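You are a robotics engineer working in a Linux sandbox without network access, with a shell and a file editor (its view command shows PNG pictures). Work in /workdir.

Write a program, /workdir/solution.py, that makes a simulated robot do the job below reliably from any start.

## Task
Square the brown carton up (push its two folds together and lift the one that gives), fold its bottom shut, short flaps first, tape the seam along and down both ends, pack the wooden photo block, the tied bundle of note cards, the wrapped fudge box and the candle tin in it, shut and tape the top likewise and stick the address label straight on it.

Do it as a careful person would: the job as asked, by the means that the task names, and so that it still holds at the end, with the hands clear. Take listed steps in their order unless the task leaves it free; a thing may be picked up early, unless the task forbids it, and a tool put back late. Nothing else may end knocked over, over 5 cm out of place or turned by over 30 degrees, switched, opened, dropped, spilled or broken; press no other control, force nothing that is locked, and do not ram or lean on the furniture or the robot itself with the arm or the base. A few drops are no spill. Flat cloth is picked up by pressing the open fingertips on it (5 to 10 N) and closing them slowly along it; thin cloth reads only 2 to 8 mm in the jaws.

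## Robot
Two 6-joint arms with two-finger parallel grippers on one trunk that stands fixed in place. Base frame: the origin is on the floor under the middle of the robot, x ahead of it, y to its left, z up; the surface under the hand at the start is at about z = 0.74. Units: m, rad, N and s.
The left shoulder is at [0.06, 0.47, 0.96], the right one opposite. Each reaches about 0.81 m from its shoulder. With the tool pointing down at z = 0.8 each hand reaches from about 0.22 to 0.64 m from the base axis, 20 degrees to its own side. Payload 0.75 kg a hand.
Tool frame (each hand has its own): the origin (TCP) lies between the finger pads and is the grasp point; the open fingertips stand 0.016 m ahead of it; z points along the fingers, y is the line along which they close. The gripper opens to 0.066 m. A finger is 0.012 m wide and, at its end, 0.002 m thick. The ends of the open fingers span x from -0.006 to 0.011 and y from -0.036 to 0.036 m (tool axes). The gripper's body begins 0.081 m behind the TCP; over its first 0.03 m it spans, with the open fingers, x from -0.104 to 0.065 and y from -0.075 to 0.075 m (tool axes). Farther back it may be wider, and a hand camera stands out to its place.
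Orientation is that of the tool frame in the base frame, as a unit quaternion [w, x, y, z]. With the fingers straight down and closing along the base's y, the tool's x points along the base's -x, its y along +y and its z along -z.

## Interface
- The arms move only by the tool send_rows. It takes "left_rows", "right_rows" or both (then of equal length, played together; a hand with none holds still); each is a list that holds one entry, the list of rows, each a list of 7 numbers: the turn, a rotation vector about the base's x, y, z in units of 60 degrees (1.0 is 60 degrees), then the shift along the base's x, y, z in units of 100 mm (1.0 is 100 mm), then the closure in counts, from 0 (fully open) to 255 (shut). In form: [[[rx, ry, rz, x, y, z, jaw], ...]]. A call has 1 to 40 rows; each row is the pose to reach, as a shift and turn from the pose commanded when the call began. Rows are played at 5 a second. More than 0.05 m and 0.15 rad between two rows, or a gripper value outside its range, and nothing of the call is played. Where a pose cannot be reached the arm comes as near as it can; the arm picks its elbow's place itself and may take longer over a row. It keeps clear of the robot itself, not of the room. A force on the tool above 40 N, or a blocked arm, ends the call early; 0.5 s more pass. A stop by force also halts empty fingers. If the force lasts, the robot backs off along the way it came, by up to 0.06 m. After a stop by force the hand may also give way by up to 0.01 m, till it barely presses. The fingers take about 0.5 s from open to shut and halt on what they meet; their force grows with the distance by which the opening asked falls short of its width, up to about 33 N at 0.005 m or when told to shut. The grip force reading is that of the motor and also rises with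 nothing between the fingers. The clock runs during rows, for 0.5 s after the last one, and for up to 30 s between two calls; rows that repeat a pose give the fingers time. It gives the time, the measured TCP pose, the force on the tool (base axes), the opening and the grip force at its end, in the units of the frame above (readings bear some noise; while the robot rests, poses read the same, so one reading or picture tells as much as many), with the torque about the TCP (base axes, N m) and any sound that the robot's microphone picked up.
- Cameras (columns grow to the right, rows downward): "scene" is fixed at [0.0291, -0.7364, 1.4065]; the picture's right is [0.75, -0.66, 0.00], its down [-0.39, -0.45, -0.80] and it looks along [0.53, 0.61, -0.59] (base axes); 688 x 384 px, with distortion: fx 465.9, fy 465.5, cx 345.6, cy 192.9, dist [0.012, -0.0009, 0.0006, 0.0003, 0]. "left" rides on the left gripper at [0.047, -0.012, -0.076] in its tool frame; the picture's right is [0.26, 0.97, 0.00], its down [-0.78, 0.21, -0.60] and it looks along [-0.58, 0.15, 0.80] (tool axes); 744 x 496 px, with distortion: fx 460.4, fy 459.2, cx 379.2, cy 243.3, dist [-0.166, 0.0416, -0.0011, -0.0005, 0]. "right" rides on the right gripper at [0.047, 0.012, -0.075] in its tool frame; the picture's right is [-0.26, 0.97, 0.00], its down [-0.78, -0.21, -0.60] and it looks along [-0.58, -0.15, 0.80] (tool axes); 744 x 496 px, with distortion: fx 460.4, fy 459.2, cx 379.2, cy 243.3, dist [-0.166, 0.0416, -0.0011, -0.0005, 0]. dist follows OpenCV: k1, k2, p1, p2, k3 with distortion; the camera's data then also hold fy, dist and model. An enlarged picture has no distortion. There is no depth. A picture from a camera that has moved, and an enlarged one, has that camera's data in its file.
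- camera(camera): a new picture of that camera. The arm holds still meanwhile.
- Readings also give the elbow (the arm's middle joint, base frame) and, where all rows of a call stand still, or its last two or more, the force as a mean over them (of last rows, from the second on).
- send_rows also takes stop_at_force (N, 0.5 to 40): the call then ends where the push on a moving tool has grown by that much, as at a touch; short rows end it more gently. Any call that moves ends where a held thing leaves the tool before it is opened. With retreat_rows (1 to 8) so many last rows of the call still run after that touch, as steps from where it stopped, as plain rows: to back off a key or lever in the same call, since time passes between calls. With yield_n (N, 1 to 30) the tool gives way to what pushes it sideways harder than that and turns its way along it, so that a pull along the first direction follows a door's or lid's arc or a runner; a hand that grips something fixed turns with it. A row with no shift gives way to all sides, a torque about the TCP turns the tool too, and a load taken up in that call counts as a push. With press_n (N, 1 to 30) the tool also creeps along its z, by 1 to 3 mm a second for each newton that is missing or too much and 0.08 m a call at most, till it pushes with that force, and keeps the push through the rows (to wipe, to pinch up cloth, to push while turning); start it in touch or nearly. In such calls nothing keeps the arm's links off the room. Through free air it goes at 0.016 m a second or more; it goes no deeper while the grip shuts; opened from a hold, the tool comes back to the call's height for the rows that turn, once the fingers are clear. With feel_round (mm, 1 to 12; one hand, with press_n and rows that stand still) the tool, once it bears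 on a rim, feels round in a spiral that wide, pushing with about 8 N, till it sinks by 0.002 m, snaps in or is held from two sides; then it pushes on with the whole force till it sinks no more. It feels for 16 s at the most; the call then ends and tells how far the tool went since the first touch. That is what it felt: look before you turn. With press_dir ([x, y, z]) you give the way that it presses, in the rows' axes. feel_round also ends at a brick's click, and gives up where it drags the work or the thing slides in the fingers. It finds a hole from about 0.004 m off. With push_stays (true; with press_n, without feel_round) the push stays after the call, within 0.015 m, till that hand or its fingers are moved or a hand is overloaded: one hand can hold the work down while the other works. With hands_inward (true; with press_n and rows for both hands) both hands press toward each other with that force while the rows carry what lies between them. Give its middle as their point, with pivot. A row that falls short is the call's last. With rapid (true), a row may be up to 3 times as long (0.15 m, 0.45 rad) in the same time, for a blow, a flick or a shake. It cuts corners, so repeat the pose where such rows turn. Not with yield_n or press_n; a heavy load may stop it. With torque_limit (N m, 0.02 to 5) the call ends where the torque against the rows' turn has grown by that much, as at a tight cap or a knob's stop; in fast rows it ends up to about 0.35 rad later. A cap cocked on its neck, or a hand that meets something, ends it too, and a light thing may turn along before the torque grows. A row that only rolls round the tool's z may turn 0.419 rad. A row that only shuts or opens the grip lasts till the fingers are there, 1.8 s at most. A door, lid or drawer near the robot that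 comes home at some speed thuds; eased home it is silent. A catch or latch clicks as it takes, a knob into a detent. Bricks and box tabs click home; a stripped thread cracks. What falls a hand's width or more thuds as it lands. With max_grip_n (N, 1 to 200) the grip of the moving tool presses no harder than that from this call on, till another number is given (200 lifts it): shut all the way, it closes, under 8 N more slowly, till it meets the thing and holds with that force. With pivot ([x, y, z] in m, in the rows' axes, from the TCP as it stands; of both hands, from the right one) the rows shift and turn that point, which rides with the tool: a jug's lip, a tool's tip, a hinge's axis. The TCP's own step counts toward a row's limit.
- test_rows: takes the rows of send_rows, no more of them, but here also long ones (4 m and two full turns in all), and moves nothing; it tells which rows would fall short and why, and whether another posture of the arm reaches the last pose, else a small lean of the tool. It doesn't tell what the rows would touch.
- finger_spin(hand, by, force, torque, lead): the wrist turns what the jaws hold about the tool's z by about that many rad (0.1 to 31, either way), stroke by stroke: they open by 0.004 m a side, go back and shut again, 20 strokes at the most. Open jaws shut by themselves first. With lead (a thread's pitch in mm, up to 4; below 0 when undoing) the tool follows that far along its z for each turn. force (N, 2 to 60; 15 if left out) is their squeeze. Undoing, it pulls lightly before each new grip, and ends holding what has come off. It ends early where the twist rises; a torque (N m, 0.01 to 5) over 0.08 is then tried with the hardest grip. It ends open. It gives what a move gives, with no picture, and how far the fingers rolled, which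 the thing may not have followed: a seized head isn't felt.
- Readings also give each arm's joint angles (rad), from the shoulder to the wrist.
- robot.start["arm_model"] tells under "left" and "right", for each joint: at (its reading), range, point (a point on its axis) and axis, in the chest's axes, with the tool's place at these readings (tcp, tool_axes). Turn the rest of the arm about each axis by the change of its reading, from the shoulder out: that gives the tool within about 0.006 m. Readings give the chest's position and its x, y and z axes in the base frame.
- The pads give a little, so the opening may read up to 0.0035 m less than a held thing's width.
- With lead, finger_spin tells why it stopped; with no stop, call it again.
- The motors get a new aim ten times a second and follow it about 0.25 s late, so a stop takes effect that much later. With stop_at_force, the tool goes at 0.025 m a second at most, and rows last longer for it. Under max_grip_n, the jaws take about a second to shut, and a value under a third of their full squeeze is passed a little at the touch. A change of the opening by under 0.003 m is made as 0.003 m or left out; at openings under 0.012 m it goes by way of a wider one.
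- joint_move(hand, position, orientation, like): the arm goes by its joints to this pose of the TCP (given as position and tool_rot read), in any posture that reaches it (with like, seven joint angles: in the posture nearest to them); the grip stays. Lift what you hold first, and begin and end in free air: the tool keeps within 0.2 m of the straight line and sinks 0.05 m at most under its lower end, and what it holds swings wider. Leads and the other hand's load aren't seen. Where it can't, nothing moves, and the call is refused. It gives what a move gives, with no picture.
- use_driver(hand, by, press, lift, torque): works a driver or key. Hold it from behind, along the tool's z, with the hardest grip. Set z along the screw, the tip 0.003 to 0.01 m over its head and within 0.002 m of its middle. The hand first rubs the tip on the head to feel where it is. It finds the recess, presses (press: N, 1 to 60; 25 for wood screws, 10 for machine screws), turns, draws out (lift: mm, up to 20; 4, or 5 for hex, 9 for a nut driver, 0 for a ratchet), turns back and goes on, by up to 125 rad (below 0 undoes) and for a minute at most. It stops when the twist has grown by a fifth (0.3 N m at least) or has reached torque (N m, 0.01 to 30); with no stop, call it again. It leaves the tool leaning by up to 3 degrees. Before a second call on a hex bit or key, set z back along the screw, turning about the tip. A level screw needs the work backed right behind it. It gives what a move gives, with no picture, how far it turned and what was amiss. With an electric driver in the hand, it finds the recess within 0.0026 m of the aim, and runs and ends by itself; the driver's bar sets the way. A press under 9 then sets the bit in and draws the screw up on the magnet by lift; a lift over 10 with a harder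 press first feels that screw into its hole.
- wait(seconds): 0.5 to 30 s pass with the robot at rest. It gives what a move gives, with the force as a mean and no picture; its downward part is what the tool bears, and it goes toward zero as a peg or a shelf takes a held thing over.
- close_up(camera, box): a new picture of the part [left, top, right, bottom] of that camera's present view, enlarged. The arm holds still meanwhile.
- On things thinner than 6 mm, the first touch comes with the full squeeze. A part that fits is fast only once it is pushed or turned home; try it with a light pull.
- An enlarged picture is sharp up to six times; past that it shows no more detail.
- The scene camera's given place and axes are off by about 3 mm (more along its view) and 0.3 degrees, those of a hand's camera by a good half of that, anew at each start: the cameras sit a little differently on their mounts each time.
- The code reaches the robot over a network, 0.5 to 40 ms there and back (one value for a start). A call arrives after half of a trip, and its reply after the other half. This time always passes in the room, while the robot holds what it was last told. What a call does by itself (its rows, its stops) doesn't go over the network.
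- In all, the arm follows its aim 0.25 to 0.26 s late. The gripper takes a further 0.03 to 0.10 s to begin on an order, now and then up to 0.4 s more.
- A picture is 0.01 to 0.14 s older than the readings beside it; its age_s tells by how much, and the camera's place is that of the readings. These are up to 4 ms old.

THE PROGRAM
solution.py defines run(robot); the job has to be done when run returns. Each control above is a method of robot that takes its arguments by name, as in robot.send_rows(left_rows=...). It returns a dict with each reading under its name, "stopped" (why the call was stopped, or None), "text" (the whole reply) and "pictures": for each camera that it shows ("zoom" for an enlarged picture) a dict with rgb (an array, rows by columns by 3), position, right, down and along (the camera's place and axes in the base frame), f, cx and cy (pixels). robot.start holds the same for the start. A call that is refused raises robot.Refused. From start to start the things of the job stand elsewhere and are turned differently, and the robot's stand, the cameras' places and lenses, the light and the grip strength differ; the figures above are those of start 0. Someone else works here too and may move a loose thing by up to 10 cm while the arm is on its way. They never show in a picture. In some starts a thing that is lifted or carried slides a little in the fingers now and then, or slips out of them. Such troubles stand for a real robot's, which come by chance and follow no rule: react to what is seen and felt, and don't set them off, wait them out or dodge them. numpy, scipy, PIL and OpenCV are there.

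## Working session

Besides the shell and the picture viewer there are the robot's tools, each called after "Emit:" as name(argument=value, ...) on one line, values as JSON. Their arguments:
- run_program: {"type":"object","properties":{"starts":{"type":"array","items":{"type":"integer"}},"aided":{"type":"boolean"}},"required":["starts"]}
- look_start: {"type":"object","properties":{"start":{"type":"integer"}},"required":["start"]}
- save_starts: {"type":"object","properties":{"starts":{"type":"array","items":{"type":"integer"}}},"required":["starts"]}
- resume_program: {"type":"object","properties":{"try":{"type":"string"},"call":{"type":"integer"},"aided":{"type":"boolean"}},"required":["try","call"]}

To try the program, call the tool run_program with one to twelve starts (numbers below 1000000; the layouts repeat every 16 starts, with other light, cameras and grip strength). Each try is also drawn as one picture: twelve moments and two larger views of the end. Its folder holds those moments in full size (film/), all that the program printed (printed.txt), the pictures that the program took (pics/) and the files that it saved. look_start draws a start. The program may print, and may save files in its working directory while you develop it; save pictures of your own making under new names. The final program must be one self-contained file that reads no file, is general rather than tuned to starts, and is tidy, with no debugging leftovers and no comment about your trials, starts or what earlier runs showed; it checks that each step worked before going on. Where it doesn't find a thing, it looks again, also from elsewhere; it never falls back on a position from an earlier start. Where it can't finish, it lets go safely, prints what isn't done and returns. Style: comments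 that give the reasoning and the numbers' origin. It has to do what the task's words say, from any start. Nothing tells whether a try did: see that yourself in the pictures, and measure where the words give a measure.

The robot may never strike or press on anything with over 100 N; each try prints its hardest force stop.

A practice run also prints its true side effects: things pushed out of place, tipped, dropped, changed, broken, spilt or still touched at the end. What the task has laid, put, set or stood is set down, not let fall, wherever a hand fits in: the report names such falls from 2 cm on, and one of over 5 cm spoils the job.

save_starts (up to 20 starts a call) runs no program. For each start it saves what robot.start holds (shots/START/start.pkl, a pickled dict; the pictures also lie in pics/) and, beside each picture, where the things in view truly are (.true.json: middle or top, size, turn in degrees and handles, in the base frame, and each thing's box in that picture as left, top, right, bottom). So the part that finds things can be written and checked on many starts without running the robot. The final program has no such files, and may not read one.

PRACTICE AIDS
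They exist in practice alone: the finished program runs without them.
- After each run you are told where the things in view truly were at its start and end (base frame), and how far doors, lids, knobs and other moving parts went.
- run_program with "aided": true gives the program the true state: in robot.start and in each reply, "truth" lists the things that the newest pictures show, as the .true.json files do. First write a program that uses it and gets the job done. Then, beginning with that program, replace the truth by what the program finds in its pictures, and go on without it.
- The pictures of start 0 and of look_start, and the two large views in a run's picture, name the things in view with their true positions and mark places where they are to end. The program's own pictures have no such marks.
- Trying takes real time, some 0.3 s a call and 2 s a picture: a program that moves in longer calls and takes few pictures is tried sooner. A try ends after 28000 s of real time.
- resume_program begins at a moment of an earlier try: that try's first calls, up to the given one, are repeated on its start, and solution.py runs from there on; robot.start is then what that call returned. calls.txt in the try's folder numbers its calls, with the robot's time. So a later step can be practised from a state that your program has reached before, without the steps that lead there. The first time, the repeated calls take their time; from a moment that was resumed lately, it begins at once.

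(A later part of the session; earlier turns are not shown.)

```bash
cd /workdir && ls && wc -l src/* && cat src/h_bench.py
```

```text
bl.py
bt.py
build.sh
chk.py
dall.sh
db.pkl
des.py
dry.py
dup.py
dv.py
ed.py
ends.py
ex
film.py
fit.py
g.py
gl.py
gunlib.py
last.sh
layouts.py
lg.py
lib.py
mk.sh
mkdb.py
mont.py
old
orth.py
pics
runs
s1.py
s2.py
s3.py
s4.py
s5.py
s6.py
sfm.py
shots
solution.py
src
start0
stiff.py
t1.py
t2.py
t3.py
t4.py
t5.py
tw.py
v
vw.py
vz.py
   121 src/a_base.py
    30 src/b_cam.py
    67 src/c_kin.py
   119 src/c_room.py
   258 src/d_arm.py
   188 src/e_calib.py
   165 src/f_sight.py
   238 src/g_things.py
   320 src/h_bench.py
   167 src/i_carry.py
   412 src/j_carton.py
   203 src/k_tape.py
    89 src/l_pack.py
    92 src/m_label.py
    78 src/w_main.py
   103 src/x_dev.py
  2650 total


GAP = 0.025  # what a travelling arm keeps clear: for the tracking error, cut corners and the models' roughness
EASE = 0.15  # rad from the joint limits; the command lies up to 0.1 rad beyond the pose under a push
TRUNK = [block(-0.23, 0.18, -0.62, 0.62, 0.6, 0.82), block(-0.25, -0.12, -0.06, 0.06, 0, 1.6)]  # the arms' deck, the mast

Hand = collections.namedtuple("Hand", "arm T width flip", defaults=(SHUT, False))


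def gate(flip):
    """Joint angles high up, ahead of the shoulder, at which the wrist can change the way it is bent."""
    return vec(0, -0.4, 1.7, 0, -0.35 if flip else 0.35, 0)


class Sweep:
    """The room that a step takes with these hands and solids, and how well the arms reach their poses."""

    def __init__(self, hands, solids=()):
        self.hands, self.solids = list(hands), list(solids)

    def __add__(self, other):
        return Sweep(self.hands + other.hands, self.solids + other.solids)

    def points(self):
        return np.concatenate([h.arm.skin(h.arm.chain.ik(h.T, h.flip), h.width) for h in self.hands] +
                              [solid.skin(0.025) for solid in self.solids])

    @property
    def low(self):
        """The points at which a ware would be in the way; the tallest is 0.035 m high."""
        return self.points[self.points[:, 2] < TABLE + 0.047]

    def merit(self, solids, gap=GAP, ease=EASE):
        """1 with reach and room to spare, below 0 without."""
        merit = 1.0
        for h in self.hands:
            merit = min(merit, h.arm.ease(h.T, h.flip) / ease)
            if merit < 0:
                return merit
        return min(merit, clearance(self.points, solids, gap) / gap)


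def choose(options, merit, what):
    """Of the pairs (cost, option), the option whose merit exceeds its cost by most."""
    best, top = None, -math.inf
    for cost, option in sorted(options, key=lambda pair: pair[0]):
        if 1 - cost <= top:
            break
        value = merit(option)
        if value > 0 and value - cost > top:
            best, top = option, value - cost
    if best is None:
        raise NoRoom(f"there is no room or reach for {what}")
    return best


def shortest_way(arm, nodes, clear):
    """From the first of the joint angles `nodes` to the second. Only the legs of the best way so far are tested."""
    places = np.array([arm.chain.fk(q)[:3, 3] for q in nodes])
    cost = 0.1 + joint_gap(nodes[:, None], nodes) + 3 * np.linalg.norm(places[:, None] - places, axis=2)
    passed = set()
    for _ in range(600):
        toward = shortest_path(cost, indices=1, return_predecessors=True)[1]
        if toward[0] < 0:
            break
        way = [0]
        while way[-1] != 1:
            way.append(toward[way[-1]])
        for leg in zip(way, way[1:]):
            if leg not in passed and not all(map(clear, joint_line(*nodes[list(leg)], 0.06))):
                cost[leg] = cost[leg[::-1]] = math.inf
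                break
            passed.add(leg)
        else:
            return nodes[way[1:]]


class Bench(Rig):
    """The robot with what it knows of the table."""

    def __init__(self, robot):
        super().__init__(robot)
        self.wares, self.flat, self.gun, self.label = wares(), flat_carton(), tape_gun(), address_label()
        self.box = None
        self.front = self.edge = None  # x of the table's front edge, y of its left one
        self.table, self.backdrop = block(0.2, 1.2, -1.3, 0.5, 0.5, TABLE), []
        self.grey = {}  # the table's colour in each hand's camera
        self.spots = {}  # where the carton is to be for each step
        self.wanted = np.zeros((0, 3))  # low points that later steps will sweep

    def other(self, arm):
        return self.right if arm is self.left else self.left

    def solids(self, things):
        return [solid for thing in things if thing and thing.place is not None for solid in thing.solids]

    def fixtures(self, *but):
        """What has to stay where it is."""
        return TRUNK + self.backdrop + self.solids(t for t in (self.gun, self.label) if t not in but)

    def things(self, *but):
        """All that stands on the table."""
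        return self.fixtures(*but) + self.solids(t for t in self.wares + [self.flat, self.box] if t not in but)

    def room(self, arm):
        return self.things() + [self.table] + self.other(arm).solids

    def route(self, arm, start, end):
        """Joint angles, from start (left out) to end, between which straight joint moves keep clear of the room."""
        solids, width = self.room(arm), max(arm.jaw, round(arm.width, 3))
        ends = [(arm.chain.fk(q), clearance(arm.skin(q, width), solids, GAP)) for q in (start, end)]

        def clear(q):
            # Where an end lies nearer than GAP to something, the way has only to gain room from there.
            p = arm.chain.fk(q)[:3, 3]
            need = min(GAP, *(room + gain * np.linalg.norm(p - T[:3, 3]) for T, room in ends)) - 0.003
            return clearance(arm.skin(q, width), solids, GAP) >= need

        vias = [arm.chain.ik(PARK[arm.side]), gate(start[4] < 0)]
        for gain, turns in ((0.15, [0]), (0.08, [90, 180, 270]), (0.03, [45, 135, 225, 315])):
            for q, (T, _) in zip((start, end), ends):
                back = unit((arm.chain.shoulder - T[:3, 3]) * vec(1, 1, 0))
                ways = [far * rot_z(turn * DEG) @ back for turn in turns for far in (0.025, 0.08)]
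                if turns == [0]:
                    ways += [0 * Z, -0.06 * T[:3, 2]]
                    vias += [q - vec(0, lift, 0, 0, 0, 0) for lift in (0.2, 0.5)]
                vias += [arm.chain.ik(shifted(T, Z * up + way), q[4] < 0) for up in (0.01, 0.04, 0.1, 0.2) for way in ways]
            nodes = [start, end] + [q for q in vias if arm.chain.margin(q) > 0.05 and q[4] * start[4] > 0 and clear(q)]
            way = shortest_way(arm, np.array(nodes), clear)
            if way is not None:
                return way
        raise NoRoom(f"the {arm.side} arm finds no free way")

    def travel(self, arm, T, flip=False, jaw=None):
        """Through free air to the pose T."""
        end = arm.chain.ik(T, flip)
        if end is None:
            raise Failed(f"the {arm.side} arm can't reach {np.round(T[:3, 3], 3)}")
        if flip != arm.flip:
            self.travel(arm, arm.chain.fk(gate(arm.flip)), arm.flip)
            self.jump(arm, gate(flip))
        for q in self.route(arm, arm.q_goal, end):
            self.swing(arm, arm.chain.fk(q))
        if jaw is not None and jaw != arm.jaw:
            self.grip(arm, jaw)

    def park(self, *arms):
        for arm in arms or self.arms:
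            if gap(arm.goal, PARK[arm.side])[0] > 0.01:
                self.travel(arm, PARK[arm.side], jaw=OPEN)

    def picture(self, arm, subject):
        """A picture from where the hand is, with all that may hide the subject."""
        return Picture(self.look(arm), self.grey[arm.side], self.other(arm).solids + self.things(subject)[len(TRUNK):])

    def view(self, arms, subject, target, way, distance):
        """A picture of the target from about this direction and distance, by the arm that does it best."""
        spokes = aim(way, X + Y)
        options = [(off / 90 + abs(far - 1) + abs(roll) / 900 + 0.2 * k, (arm, eye, roll * DEG))
                   for k, arm in enumerate(arms) for far in (1, 0.85, 1.2) for roll in range(-120, 121, 40)
                   for off in (0, 12, 25, 40) for turn in range(0, 360 if off else 1, 45)
                   for eye in [target + far * distance * spokes @ rot_z(turn * DEG) @ rot_y(off * DEG) @ Z]]
        rooms = {arm: self.room(arm) for arm in arms}
        near = target + ring(0, 0, 0.2 * distance, 0, 8)

        def merit(option):
            arm, eye, roll = option
            hidden = np.any([solid.hides(eye, near) for solid in self.other(arm).solids], axis=0).mean()
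            return Sweep([Hand(arm, eye_pose(arm, eye, target, roll), OPEN)]).merit(rooms[arm], 0.035) - hidden

        arm, eye, roll = choose(options, merit, f"a look at the {subject.name}")
        self.travel(arm, eye_pose(arm, eye, target, roll), jaw=OPEN)
        return self.picture(arm, subject)

    def nearer_first(self, point):
        return sorted((arm for arm in self.arms if not arm.thing),
                      key=lambda arm: np.linalg.norm(point - arm.chain.shoulder))

    def seek(self, thing):
        """Look for a thing that isn't where it was, from one new place after another."""
        middle, pictures = apply(thing.T, thing.parts[0].T[:3, 3]), []
        for k, aside in enumerate([(0, 0), (0, 0.1), (0, -0.1), (0.08, 0), (-0.08, 0)]):
            target = middle + vec(*aside, 0)
            pictures.append(self.view(self.nearer_first(target), thing, target, vec(-0.3, 3 * aside[1], 1), 0.36))
            reach = 0.14 + 0.04 * k
            if thing.find(pictures, thing.place[:2] - reach, thing.place[:2] + reach):
                return
        raise Failed(f"the {thing.name} can't be found")

    def confirm(self, thing, *pictures):
        """Take the thing's exact place from the pictures. If it has moved, find it and have the step begin anew."""
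        before = thing.T
        if not thing.check(pictures, thing.place):
            if not thing.find(pictures, thing.place[:2] - 0.05, thing.place[:2] + 0.05):
                self.seek(thing)
            raise Moved(f"the {thing.name} keeps moving")
        if gap(before, thing.T)[0] > 0.012:
            raise Moved(f"the {thing.name} keeps moving")

    def see_box(self, within=0.02, loose=(), arms=None):
        """Fit the box to a picture from either side, and to more if these don't show it."""
        box, pictures = self.box, []
        middle = apply(box.T, Z * box.rim)
        for k, way in enumerate([(-0.5, -0.5, 1), (-0.4, 0.6, 1), (-0.8, 0, 1), (0, 0, 1)]):
            able = arms or self.nearer_first(middle + 2 * Y * way[1])
            pictures.append(self.view(able, box, middle, vec(*way), 0.36 if k < 2 else 0.42))
            if k and box.find(pictures, within if k == 1 else 0.12, loose):
                return pictures
        raise Failed("the box can't be made out")

    def feel(self, arm, way, most=0.03):
        """Go on in small steps until the fingers meet something: the tool then stays 3 mm behind its goal."""
        free = arm.lag @ way
        for _ in range(round(most / 0.0025)):
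            self.shift(arm, 0.0025 * way)
            if free - arm.lag @ way > 0.003:
                return
        raise Failed(f"the {arm.side} hand doesn't meet what it feels for")

    def hold(self, arm, thing, grasp, load):
        """From now on the thing rides with the hand."""
        arm.carry(thing, grasp, load)
        arm.held_width, arm.taken_at, thing.place = arm.width, arm.goal, None

    def check(self, reply, moved):
        """Also watches the grips. What has slipped out is taken to lie under the hand, until it is seen again."""
        lost = []
        for arm in self.arms:
            left_it = f"{arm.side} hand): the held thing left" in reply["text"]
            if arm.thing and (left_it or arm.width < arm.held_width - 0.008):
                arm.thing.place, arm.thing.fallen = place_of(arm.pose @ inv(arm.grasp)), True
                lost.append(arm.thing.name)
                arm.carry()
        super().check(reply, moved)
        if lost:
            raise Failed(f"the {lost[0]} has slipped from the fingers")

    def release(self, arm, jaw):
        arm.thing.place = place_of(arm.goal @ inv(arm.grasp))
        arm.carry()
        self.grip(arm, jaw, max_grip_n=200)

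    def attempt(self, action, *args, tries=4):
        """Do an action that begins with a look, and do it again if it goes wrong."""
        why = None
        while True:
            try:
                if why:
                    self.recover(why)
                return action(self, *args)
            except Failed as trouble:
                why = trouble
                tries -= 0.4 if isinstance(why, Moved) else 1
                if tries <= 0 or isinstance(why, NoRoom):
                    raise

    def recover(self, why):
        """Get back to where any step can begin: nothing pushed, the hands empty, and all things' places known."""
        empty_hands(self)
        for ware in self.wares:
            if ware.fallen:
                find_fallen(self, ware)
        if self.gun.fallen:
            fetch_fallen_gun(self)


# Camera places as for the calibration, in a row over the table.
SURVEY_EYES = {"left": [(0.36, 0.33, 1.17, 0), (0.36, 0.2, 1.17, 0), (0.36, 0.07, 1.17, 0)],
               "right": [(0.36, -0.12, 1.2, 0), (0.36, -0.3, 1.2, 10), (0.36, -0.48, 1.2, -20), (0.36, -0.64, 1.2, 0)]}


def survey(bench):
    """Calibrate the arms and find the table and all the things."""
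    slanted, steep = calibrate(bench), []
    for moved in ((0, 0, 0, 0), (-0.04, 0, -0.05, 20), (0.04, 0, -0.08, -20)):
        eyes = {side: np.add(places, moved) for side, places in SURVEY_EYES.items()}
        steep += tour(bench, eyes, lambda eye: vec(eye[0] + 0.05, eye[1], TABLE))
        bench.grey = {arm.side: table_grey([view for view in steep if view.arm is arm]) for arm in bench.arms}
        above, aside = ([Picture(view, bench.grey[view.arm.side]) for view in views] for views in (steep, slanted))
        missing = find_things(bench, above, above + aside)
        if not missing:
            return
    raise Failed(f"the {missing} can't be found")


def find_things(bench, above, around):
    """Returns the name of something that the pictures don't show, if there is any."""
    front, clear = straight_edge(above, 0.18, 0.36, (-0.55, 0.12), 0)
    edge, also = straight_edge(around, 0.05, 0.55, (front + 0.02, front + 0.35), 1)
    back, too = straight_edge(around, front + 0.3, front + 0.5, (edge - 0.68, edge - 0.38), 0)
    if min(clear, also, too) < 0.2:
        return "table's edge"
    # The leaflet, 0.42 m wide, stands on the line `back` and leans away by 36 degrees. Other things stand behind it.
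    leaflet = block(-0.012, 0.03, -0.25, 0.25, 0, 0.33).moved(pose((back, edge - 0.525, TABLE), rot_y(36 * DEG)))
    bench.front, bench.edge = front, edge
    bench.backdrop = [leaflet, block(back + 0.06, 1.2, -1.3, 0.6, TABLE, TABLE + 0.2)]
    areas = [(ware, above, (front, -0.25), (back, edge)) for ware in bench.wares]
    areas += [(bench.flat, above, (front + 0.05, -0.45), (back - 0.08, 0.05)),
              (bench.gun, above, (front + 0.22, -0.85), (back + 0.08, -0.28)),
              (bench.label, around, (front + 0.22, -0.2), (back + 0.04, edge - 0.05))]
    missing = [thing.name for thing, *area in areas if thing.place is None and not thing.find(*area)]
    return missing and missing[0]


def touch_table(bench):
    """The cameras leave the height open by some 4 mm; each hand feels the table to settle it."""
    for arm in bench.arms:
        side = 1 if arm is bench.left else -1
        options = [(abs(x - 0.38) + abs(y - side * 0.1) + lean / 100, hand_at((x, y, TABLE), 0, side * lean, closing))
                   for x in np.arange(bench.front + 0.03, 0.55, 0.02) for y in np.arange(-0.6, bench.edge - 0.03, 0.02)
                   for lean in (0, 12) for closing in (Y, side * X)]
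        T = choose(options, lambda T: Sweep([Hand(arm, T)]).merit(bench.things()), "feeling the table")
        bench.travel(arm, shifted(T, 0.05 * Z), jaw=SHUT)
        bench.go(arm, shifted(T, 0.013 * Z), step=0.012)
        bench.feel(arm, -Z)
        arm.chain.shoulder[2] += TABLE - arm.tip[2]
        arm.goal = arm.chain.fk(arm.q_goal)
        bench.shift(arm, 0.06 * Z)
        bench.park(arm)
```

```bash
cd /workdir && cat src/k_tape.py src/w_main.py
```

```text
ROLLER = vec(0, 0, GUN_AXIS)
GUN_GRIP = at_tip(vec(-0.185, 0.031, GUN_AXIS - 0.017), aim(-Z, -Y))  # on the handle, as near the roll as there is room
GUN_LOAD = 0.6
HANDLE = 0.022

# The roller's way in the box's axes: x, height over the top, the gun's slant, and the face that it presses on. Its
# radius is 0.012 m. A stop is given twice where a face is first met. On the far wall the slant keeps the blade off the
# tape; it bites at about -42 degrees, and with the roller any lower the roll would meet the box's edge before that.
FACES = {None: 0 * X, "near": -X, "top": -Z, "far": X}
UP_AND_HALFWAY = [(0.14, -0.055, 25, None), (0.1155, -0.055, 25, "near"), (0.1155, -0.055, 25, "near"),
                  (0.1155, -0.03, 25, "near"), (0.1155, -0.002, 25, "near"), (0.116, 0.022, 25, None),
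                  (0.095, 0.022, 20, None), (0.095, 0.012, 20, "top"), (0.095, 0.012, 20, "top"),
                  (0.06, 0.012, 10, "top"), (0.03, 0.012, 3, "top")]
ACROSS_AND_DOWN = [(-0.01, 0.012, -12, "top"), (-0.05, 0.012, -31, "top"), (-0.094, 0.012, -55, "top"),
                   (-0.124, 0.013, -58, None), (-0.124, -0.004, -58, None), (-0.1155, -0.004, -58, "far"),
                   (-0.1155, -0.004, -58, "far"), (-0.1155, -0.028, -58, "far"), (-0.1155, -0.053, -56, "far")]
CUTTING = [(-0.1155, z, slant, "far") for z in (-0.051, -0.042) for slant in range(-50, -29, 4)]
AWAY = [(-0.14, -0.05, -38, None), (-0.16, 0.04, -15, None), (-0.05, 0.09, 0, None)]
ROLLER_PUSH = 6  # the tape takes from about 4 N on
READY = (0.2, -0.04, 0)


def gun_at(box, x, z, slant, *_):
    """The gun's pose with its roller over the seam's line. At no slant the handle points straight up."""
    u = -vec(math.sin(slant * DEG), 0, math.cos(slant * DEG))
    return box.T @ pose((x, 0, box.top + z), np.column_stack([u, cross(-Y, u), -Y])) @ pose(-ROLLER)


def holding_seam(box, z):
    """The left hand's open fingers press both long flaps down, at the end that is taped last."""
    return box.T @ hand_at((-0.06, 0, box.top + z), -20, 0, Y)


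def holding_margin(box, x, z):
    """The left hand presses beside the tape's track, leaning out of the gun's way."""
    return box.T @ hand_at((x, 0.057, box.top + z), -15, 40, vec(-1, -0.3, 0))


def gun_sweep(bench, poses):
    return Sweep((Hand(bench.right, G @ GUN_GRIP, HANDLE, True) for G in poses),
                 (part.moved(G) for G in poses for part in bench.gun.parts))


def taping_sweep(bench, box):
    holds = [holding_seam(box, 0), holding_seam(box, 0.07), holding_margin(box, -0.04, 0), holding_margin(box, -0.13, 0.05)]
    return Sweep(Hand(bench.left, T, OPEN) for T in holds) + gun_sweep(
        bench, [gun_at(box, *stop) for stop in [READY] + UP_AND_HALFWAY[::2] + ACROSS_AND_DOWN[::2] + CUTTING[5:6] + AWAY])


def raising(lying, ready, x, y, roll):
    """The gun's poses from lying to hanging ready; x, y is where the grip is while the gun is tipped up.

    Held level, it would twist in the fingers, so its nose stays on the table until it hangs steeply. It is first
    swung to point left, and the hand rolls a little, as that is the way which the wrist's range allows.
    """
    grip, yaw, poses = apply(lying, GUN_GRIP[:3, 3]), place_of(lying)[2], []
    for s in np.linspace(0, 1, 25):
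        up = max(0, (s - 0.3) / 0.7)
        R = (rot_z(np.interp(s, (0, 0.3, 1), (yaw, 0.45 * yaw + 55 * DEG, 100 * DEG))) @ rot_y(up * 63 * DEG) @
             rot_x(-roll * DEG * max(0, 1 - 2 * up)))
        p = grip + vec(x - grip[0], y - grip[1], 0) * min(1, 2 * s) - R @ GUN_GRIP[:3, 3]
        if up:
            p[2] = TABLE - 0.008 * R[2, 0]
        poses.append(pose(p, R))
    a, b = apply(poses[-1], GUN_GRIP[:3, 3]), apply(ready, GUN_GRIP[:3, 3])
    turn = math.atan2(ready[1, 2], ready[0, 2]) % (2 * math.pi) - 100 * DEG
    for s in np.linspace(0, 1, 25)[1:]:
        R = rot_z(100 * DEG + turn * s) @ rot_y((63 + 27 * min(1, 2 * s)) * DEG)
        poses.append(pose(a + (b - a) * s + 0.04 * math.sin(math.pi * s) * Z - R @ GUN_GRIP[:3, 3], R))
    return poses


def plan_raising(bench, box):
    arm, ready = bench.right, gun_at(box, *READY)
    solids = [solid.grown(-0.005) for solid in bench.fixtures(bench.gun)] + box.solids

    def merit(option):
        poses = raising(bench.gun.T, ready, *option)
        first = arm.chain.ik(poses[0] @ GUN_GRIP, True)
        # The forearm's roll starts near its limit, which has to be the one that it then turns away from.
        return -1 if first is None or first[3] < 0 else gun_sweep(bench, poses[:8] + poses[8::3]).merit(solids, ease=0.06)

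    options = [(abs(x - 0.42) + abs(y + 0.48) + roll / 50, (x, y, roll))
               for x in (0.38, 0.42) for y in (-0.48, -0.52, -0.57) for roll in (5, 7.5, 10, 13, 16)]
    return choose(options, merit, "raising the tape gun")


def take_gun(bench):
    gun, arm, box = bench.gun, bench.right, bench.box
    bench.confirm(gun, bench.view([arm], gun, apply(gun.T, (-0.14, 0.04, 0.03)), vec(-0.15, 0, 1), 0.33))
    way = raising(gun.T, gun_at(box, *READY), *plan_raising(bench, box))
    make_room(bench, gun_sweep(bench, way[::2]))
    T = way[0] @ GUN_GRIP
    bench.travel(arm, shifted(T, 0.07 * Z), flip=True, jaw=OPEN)
    bench.settle(arm)
    bench.go(arm, T, step=0.012)
    if arm.lag[2] < 0.006:
        bench.grip(arm, SHUT, max_grip_n=200)
    if abs(arm.width - HANDLE) > 0.005:
        bench.grip(arm, OPEN)
        bench.shift(arm, 0.08 * Z)
        raise Failed("the fingers miss the tape gun's handle")
    bench.hold(arm, gun, GUN_GRIP, 0)
    bench.gun_way = way
    move_gun(bench, range(1, len(way)))


def move_gun(bench, stations):
    """Along a part of the gun's way. The hand bears none of the weight at first, then some, then all."""
    arm = bench.right
    for share, group in itertools.groupby(stations, lambda k: (k >= 8) + (k >= 25)):
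        arm.load = GUN_LOAD * share / 2
        bench.play({arm: [bench.gun_way[k] @ arm.grasp for k in group]})
        bench.check_grip(arm)


def return_gun(bench):
    """Lay the gun back where it was, by the way it came."""
    arm, way = bench.right, bench.gun_way
    bench.travel(arm, way[-1] @ arm.grasp, flip=True)
    move_gun(bench, range(len(way) - 2, -1, -1))
    bench.release(arm, OPEN)
    bench.shift(arm, 0.08 * Z, step=0.015)
    bench.park(arm)


def roll_tape(bench, stops, misses):
    """`misses` tells for each face how far beyond its model the roller comes to rest; it is learnt on the way."""
    arm, box = bench.right, bench.box
    roller = arm.push_at = apply(inv(arm.grasp), ROLLER)
    for x, z, slant, face in stops:
        way = box.T[:3, :3] @ FACES[face]
        arm.push = ROLLER_PUSH * way
        bench.go(arm, shifted(gun_at(box, x, z, slant), misses[face] * way) @ arm.grasp, step=0.008)
        bench.check_grip(arm)
        beyond = (apply(arm.pose, roller) - apply(arm.goal, roller)) @ way
        misses[face] = np.clip(misses[face] + 0.8 * beyond, -0.008, 0.02)


def lay_tape(bench):
    """The left hand holds the flaps shut while the right one rolls tape up one end, along the seam and down the other."""
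    left, box, misses = bench.left, bench.box, dict.fromkeys(FACES, 0.0)
    bench.see_box(arms=[left])
    bench.travel(left, holding_seam(box, 0.07), jaw=OPEN)
    left.push = -14 * Z
    bench.go(left, holding_seam(box, 0.002), step=0.006)
    box.flaps[:] = 90 * DEG
    roll_tape(bench, UP_AND_HALFWAY, misses)
    # The tape now keeps the flaps down. The left hand makes way, but still has to hold the box against the tape's pull.
    left.push = np.zeros(3)
    bench.go(left, holding_seam(box, 0.03), shifted(holding_seam(box, 0.05), box.T[:3, :3] @ vec(-0.07, 0.03, 0)))
    bench.swing(left, holding_margin(box, -0.13, 0.05))
    bench.go(left, holding_margin(box, -0.04, 0.03), jaw=SHUT)
    left.push = -14 * Z
    bench.go(left, holding_margin(box, -0.04, 0.002), step=0.008)
    roll_tape(bench, ACROSS_AND_DOWN, misses)
    for stop in CUTTING:
        roll_tape(bench, [stop], misses)
        if "snap" in bench.heard:
            break
    roll_tape(bench, AWAY[:2], misses)
    left.push = np.zeros(3)
    bench.shift(left, box.T[:3, :3] @ vec(0, 0.04, 0.04))
    bench.park(left)
    roll_tape(bench, AWAY[2:], misses)
    box.taped = True


def check_tape(bench):
    """Tape has to show on both sides of the seam all along it, and down to 0.04 m under the top on both ends."""
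    box = bench.box
    pictures = bench.see_box()
    parts = {"seam": patch(-0.09, 0.09, -0.006, 0.006, box.top, 10, 2)}
    for arm, side, name in zip(bench.arms, (-1, 1), ("far end", "near end")):
        parts[name] = vec(*[(side * (LONG + CARD / 2), y, box.top - z) for y in (-0.006, 0.006) for z in (0.015, 0.028, 0.04)])
        way = box.T[:3, :3] @ vec(1.3 * side, -0.3, 1)
        pictures.append(bench.view([arm], box, apply(box.T, parts[name].mean(0)), way, 0.3))
    for name, points in parts.items():
        taped = False
        for picture in pictures:
            # The tape's colour is up to three times as deep as that of the card on either side; less where it glares.
            rows = apply(box.T, [points + y * Y for y in (0, -0.048, 0.048)])
            uv, seen = picture.pixels(rows)
            depth = np.linalg.norm(sample(picture.chroma, uv), axis=2)
            hidden = box.solids[0].grown(-0.001).hides(picture.eye, rows[0])
            taped = taped | (seen.all(0) & ~hidden & (depth[0] > 1.15 * depth[1:].max(0)))
        if taped.mean() < 0.8:
            raise Failed(f"the tape isn't on the {name}")


def tape_once(bench):
    make_room(bench, taping_sweep(bench, bench.box))
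    bench.park(bench.left)
    bench.attempt(take_gun)
    lay_tape(bench)
    return_gun(bench)
    check_tape(bench)


def tape_seam(bench):
    bench.attempt(tape_once, tries=2)


def closing_sweep(bench, box):
    return (flap_sweep(bench, box, on_short_flap, (-18, 90, 155)) + flap_sweep(bench, box, on_long_flap, (-15, 90)) +
            taping_sweep(bench, box))


def work_sweep(bench, place):
    """Both hands work on the box at this place, bottom up and upright."""
    upright = Box(place, RIM_UPRIGHT, (0, 0, -60, -60))
    return (closing_sweep(bench, Box(place, RIM_BOTTOM_UP)) + closing_sweep(bench, upright) +
            flap_sweep(bench, upright, in_long_flap, (12, -105)) + flap_sweep(bench, upright, on_long_flap, (-75,)))


def plan_spots(bench):
    """Choose where the carton is to be for each step: within reach, and as far right as that and the gun allow."""
    fixtures = bench.fixtures()

    def overhang(place):
        return max(0, bench.front - apply(on_table(*place), outline(LONG, WIDE, 0))[:, 0].min())

    def for_work(place):
        merit = work_sweep(bench, place).merit(bench.fixtures(bench.gun))
        try:
            return merit if merit <= 0 or plan_raising(bench, Box(place, RIM_BOTTOM_UP, (90, 90, 50, 50))) else 0
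        except Failed:
            return 0

    def grid(xs, ys, yaws, cost):
        return [(cost(x, y, yaw) + 5 * overhang(place), place)
                for x in xs for y in ys for yaw in yaws for place in [vec(x, y, yaw * DEG)] if overhang(place) < 0.045]

    xs = np.arange(0.345, 0.44, 0.015)
    y_work = np.clip(bench.gun.place[1] + 0.45, -0.1, 0)
    spots = bench.spots = {"flat": choose_flat_spot(bench)}
    spots["work"] = choose(grid(xs, np.arange(-0.12, 0.05, 0.02), (-60, -50, -40), lambda x, y, yaw: 2 * abs(y - y_work) + abs(yaw + 50) / 100 + abs(x - 0.375)),
                           for_work, "working on the box")
    spots["turn"] = choose(grid(xs, np.arange(-0.2, 0.01, 0.02), (-90,), lambda x, y, yaw: abs(y - spots["work"][1] + 0.04) + abs(x - 0.4)),
                           lambda place: min(turning_sweep(bench, place).merit(fixtures), caging_merit(bench, Box(place, RIM_BOTTOM_UP))),
                           "turning the box over")
    spots["pack"] = choose(grid(xs, np.arange(-0.27, -0.05, 0.02), (-90, -70, -50), lambda x, y, yaw: 2 * (y + 0.27) + abs(yaw + 50) / 200 + abs(x - 0.39)),
                           lambda place: packing_sweep(bench, Box(place, RIM_UPRIGHT, (0, 0, -60, -60))).merit(fixtures), "packing")
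    stations = [box_in_stance(standing_up(spots["flat"])[-1]).T, on_table(*spots["work"]), on_table(*spots["turn"])]
    moves = Sweep([], [FOOT.moved(F) for a, b in zip(stations, stations[1:]) for F in line(a, b, 0.04, 0.2)] +
                  [block(-0.13, 0.13, -0.17, 0.17, 0, 0.01).moved(on_table(*spots["pack"]))])  # a hand must get at the wares
    sweeps = squaring_sweep(bench, spots["flat"]), work_sweep(bench, spots["work"]), turning_sweep(bench, spots["turn"]), moves
    bench.wanted = np.concatenate([sweep.low for sweep in sweeps])


def bring_to_work(bench):
    bench.attempt(pull_box, bench.spots["work"])
    make_room(bench, closing_sweep(bench, bench.box))


def shut_flaps(bench):
    bench.attempt(fold_short_flaps)
    bench.attempt(fold_long_flaps)


STEPS = [("finding the things", [survey, touch_table, plan_spots]),
         ("squaring the carton", [clear_table, square_up]),
         ("folding its bottom shut", [bring_to_work, shut_flaps]),
         ("taping the bottom", [tape_seam]),
         ("packing", [turn_over, open_up, pack_all]),
         ("shutting the top", [bring_to_work, shut_flaps]),
         ("taping the top", [tape_seam]),
         ("sticking the label on", [stick_label, Bench.park])]


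def run(robot):
    bench = Bench(robot)
    for k, (_, actions) in enumerate(STEPS):
        try:
            for action in actions:
                action(bench)
        except (Failed, robot.Refused) as why:
            print(f"Stopped, as {why}. Not done: {', '.join(name for name, _ in STEPS[k:])}.")
            return
```

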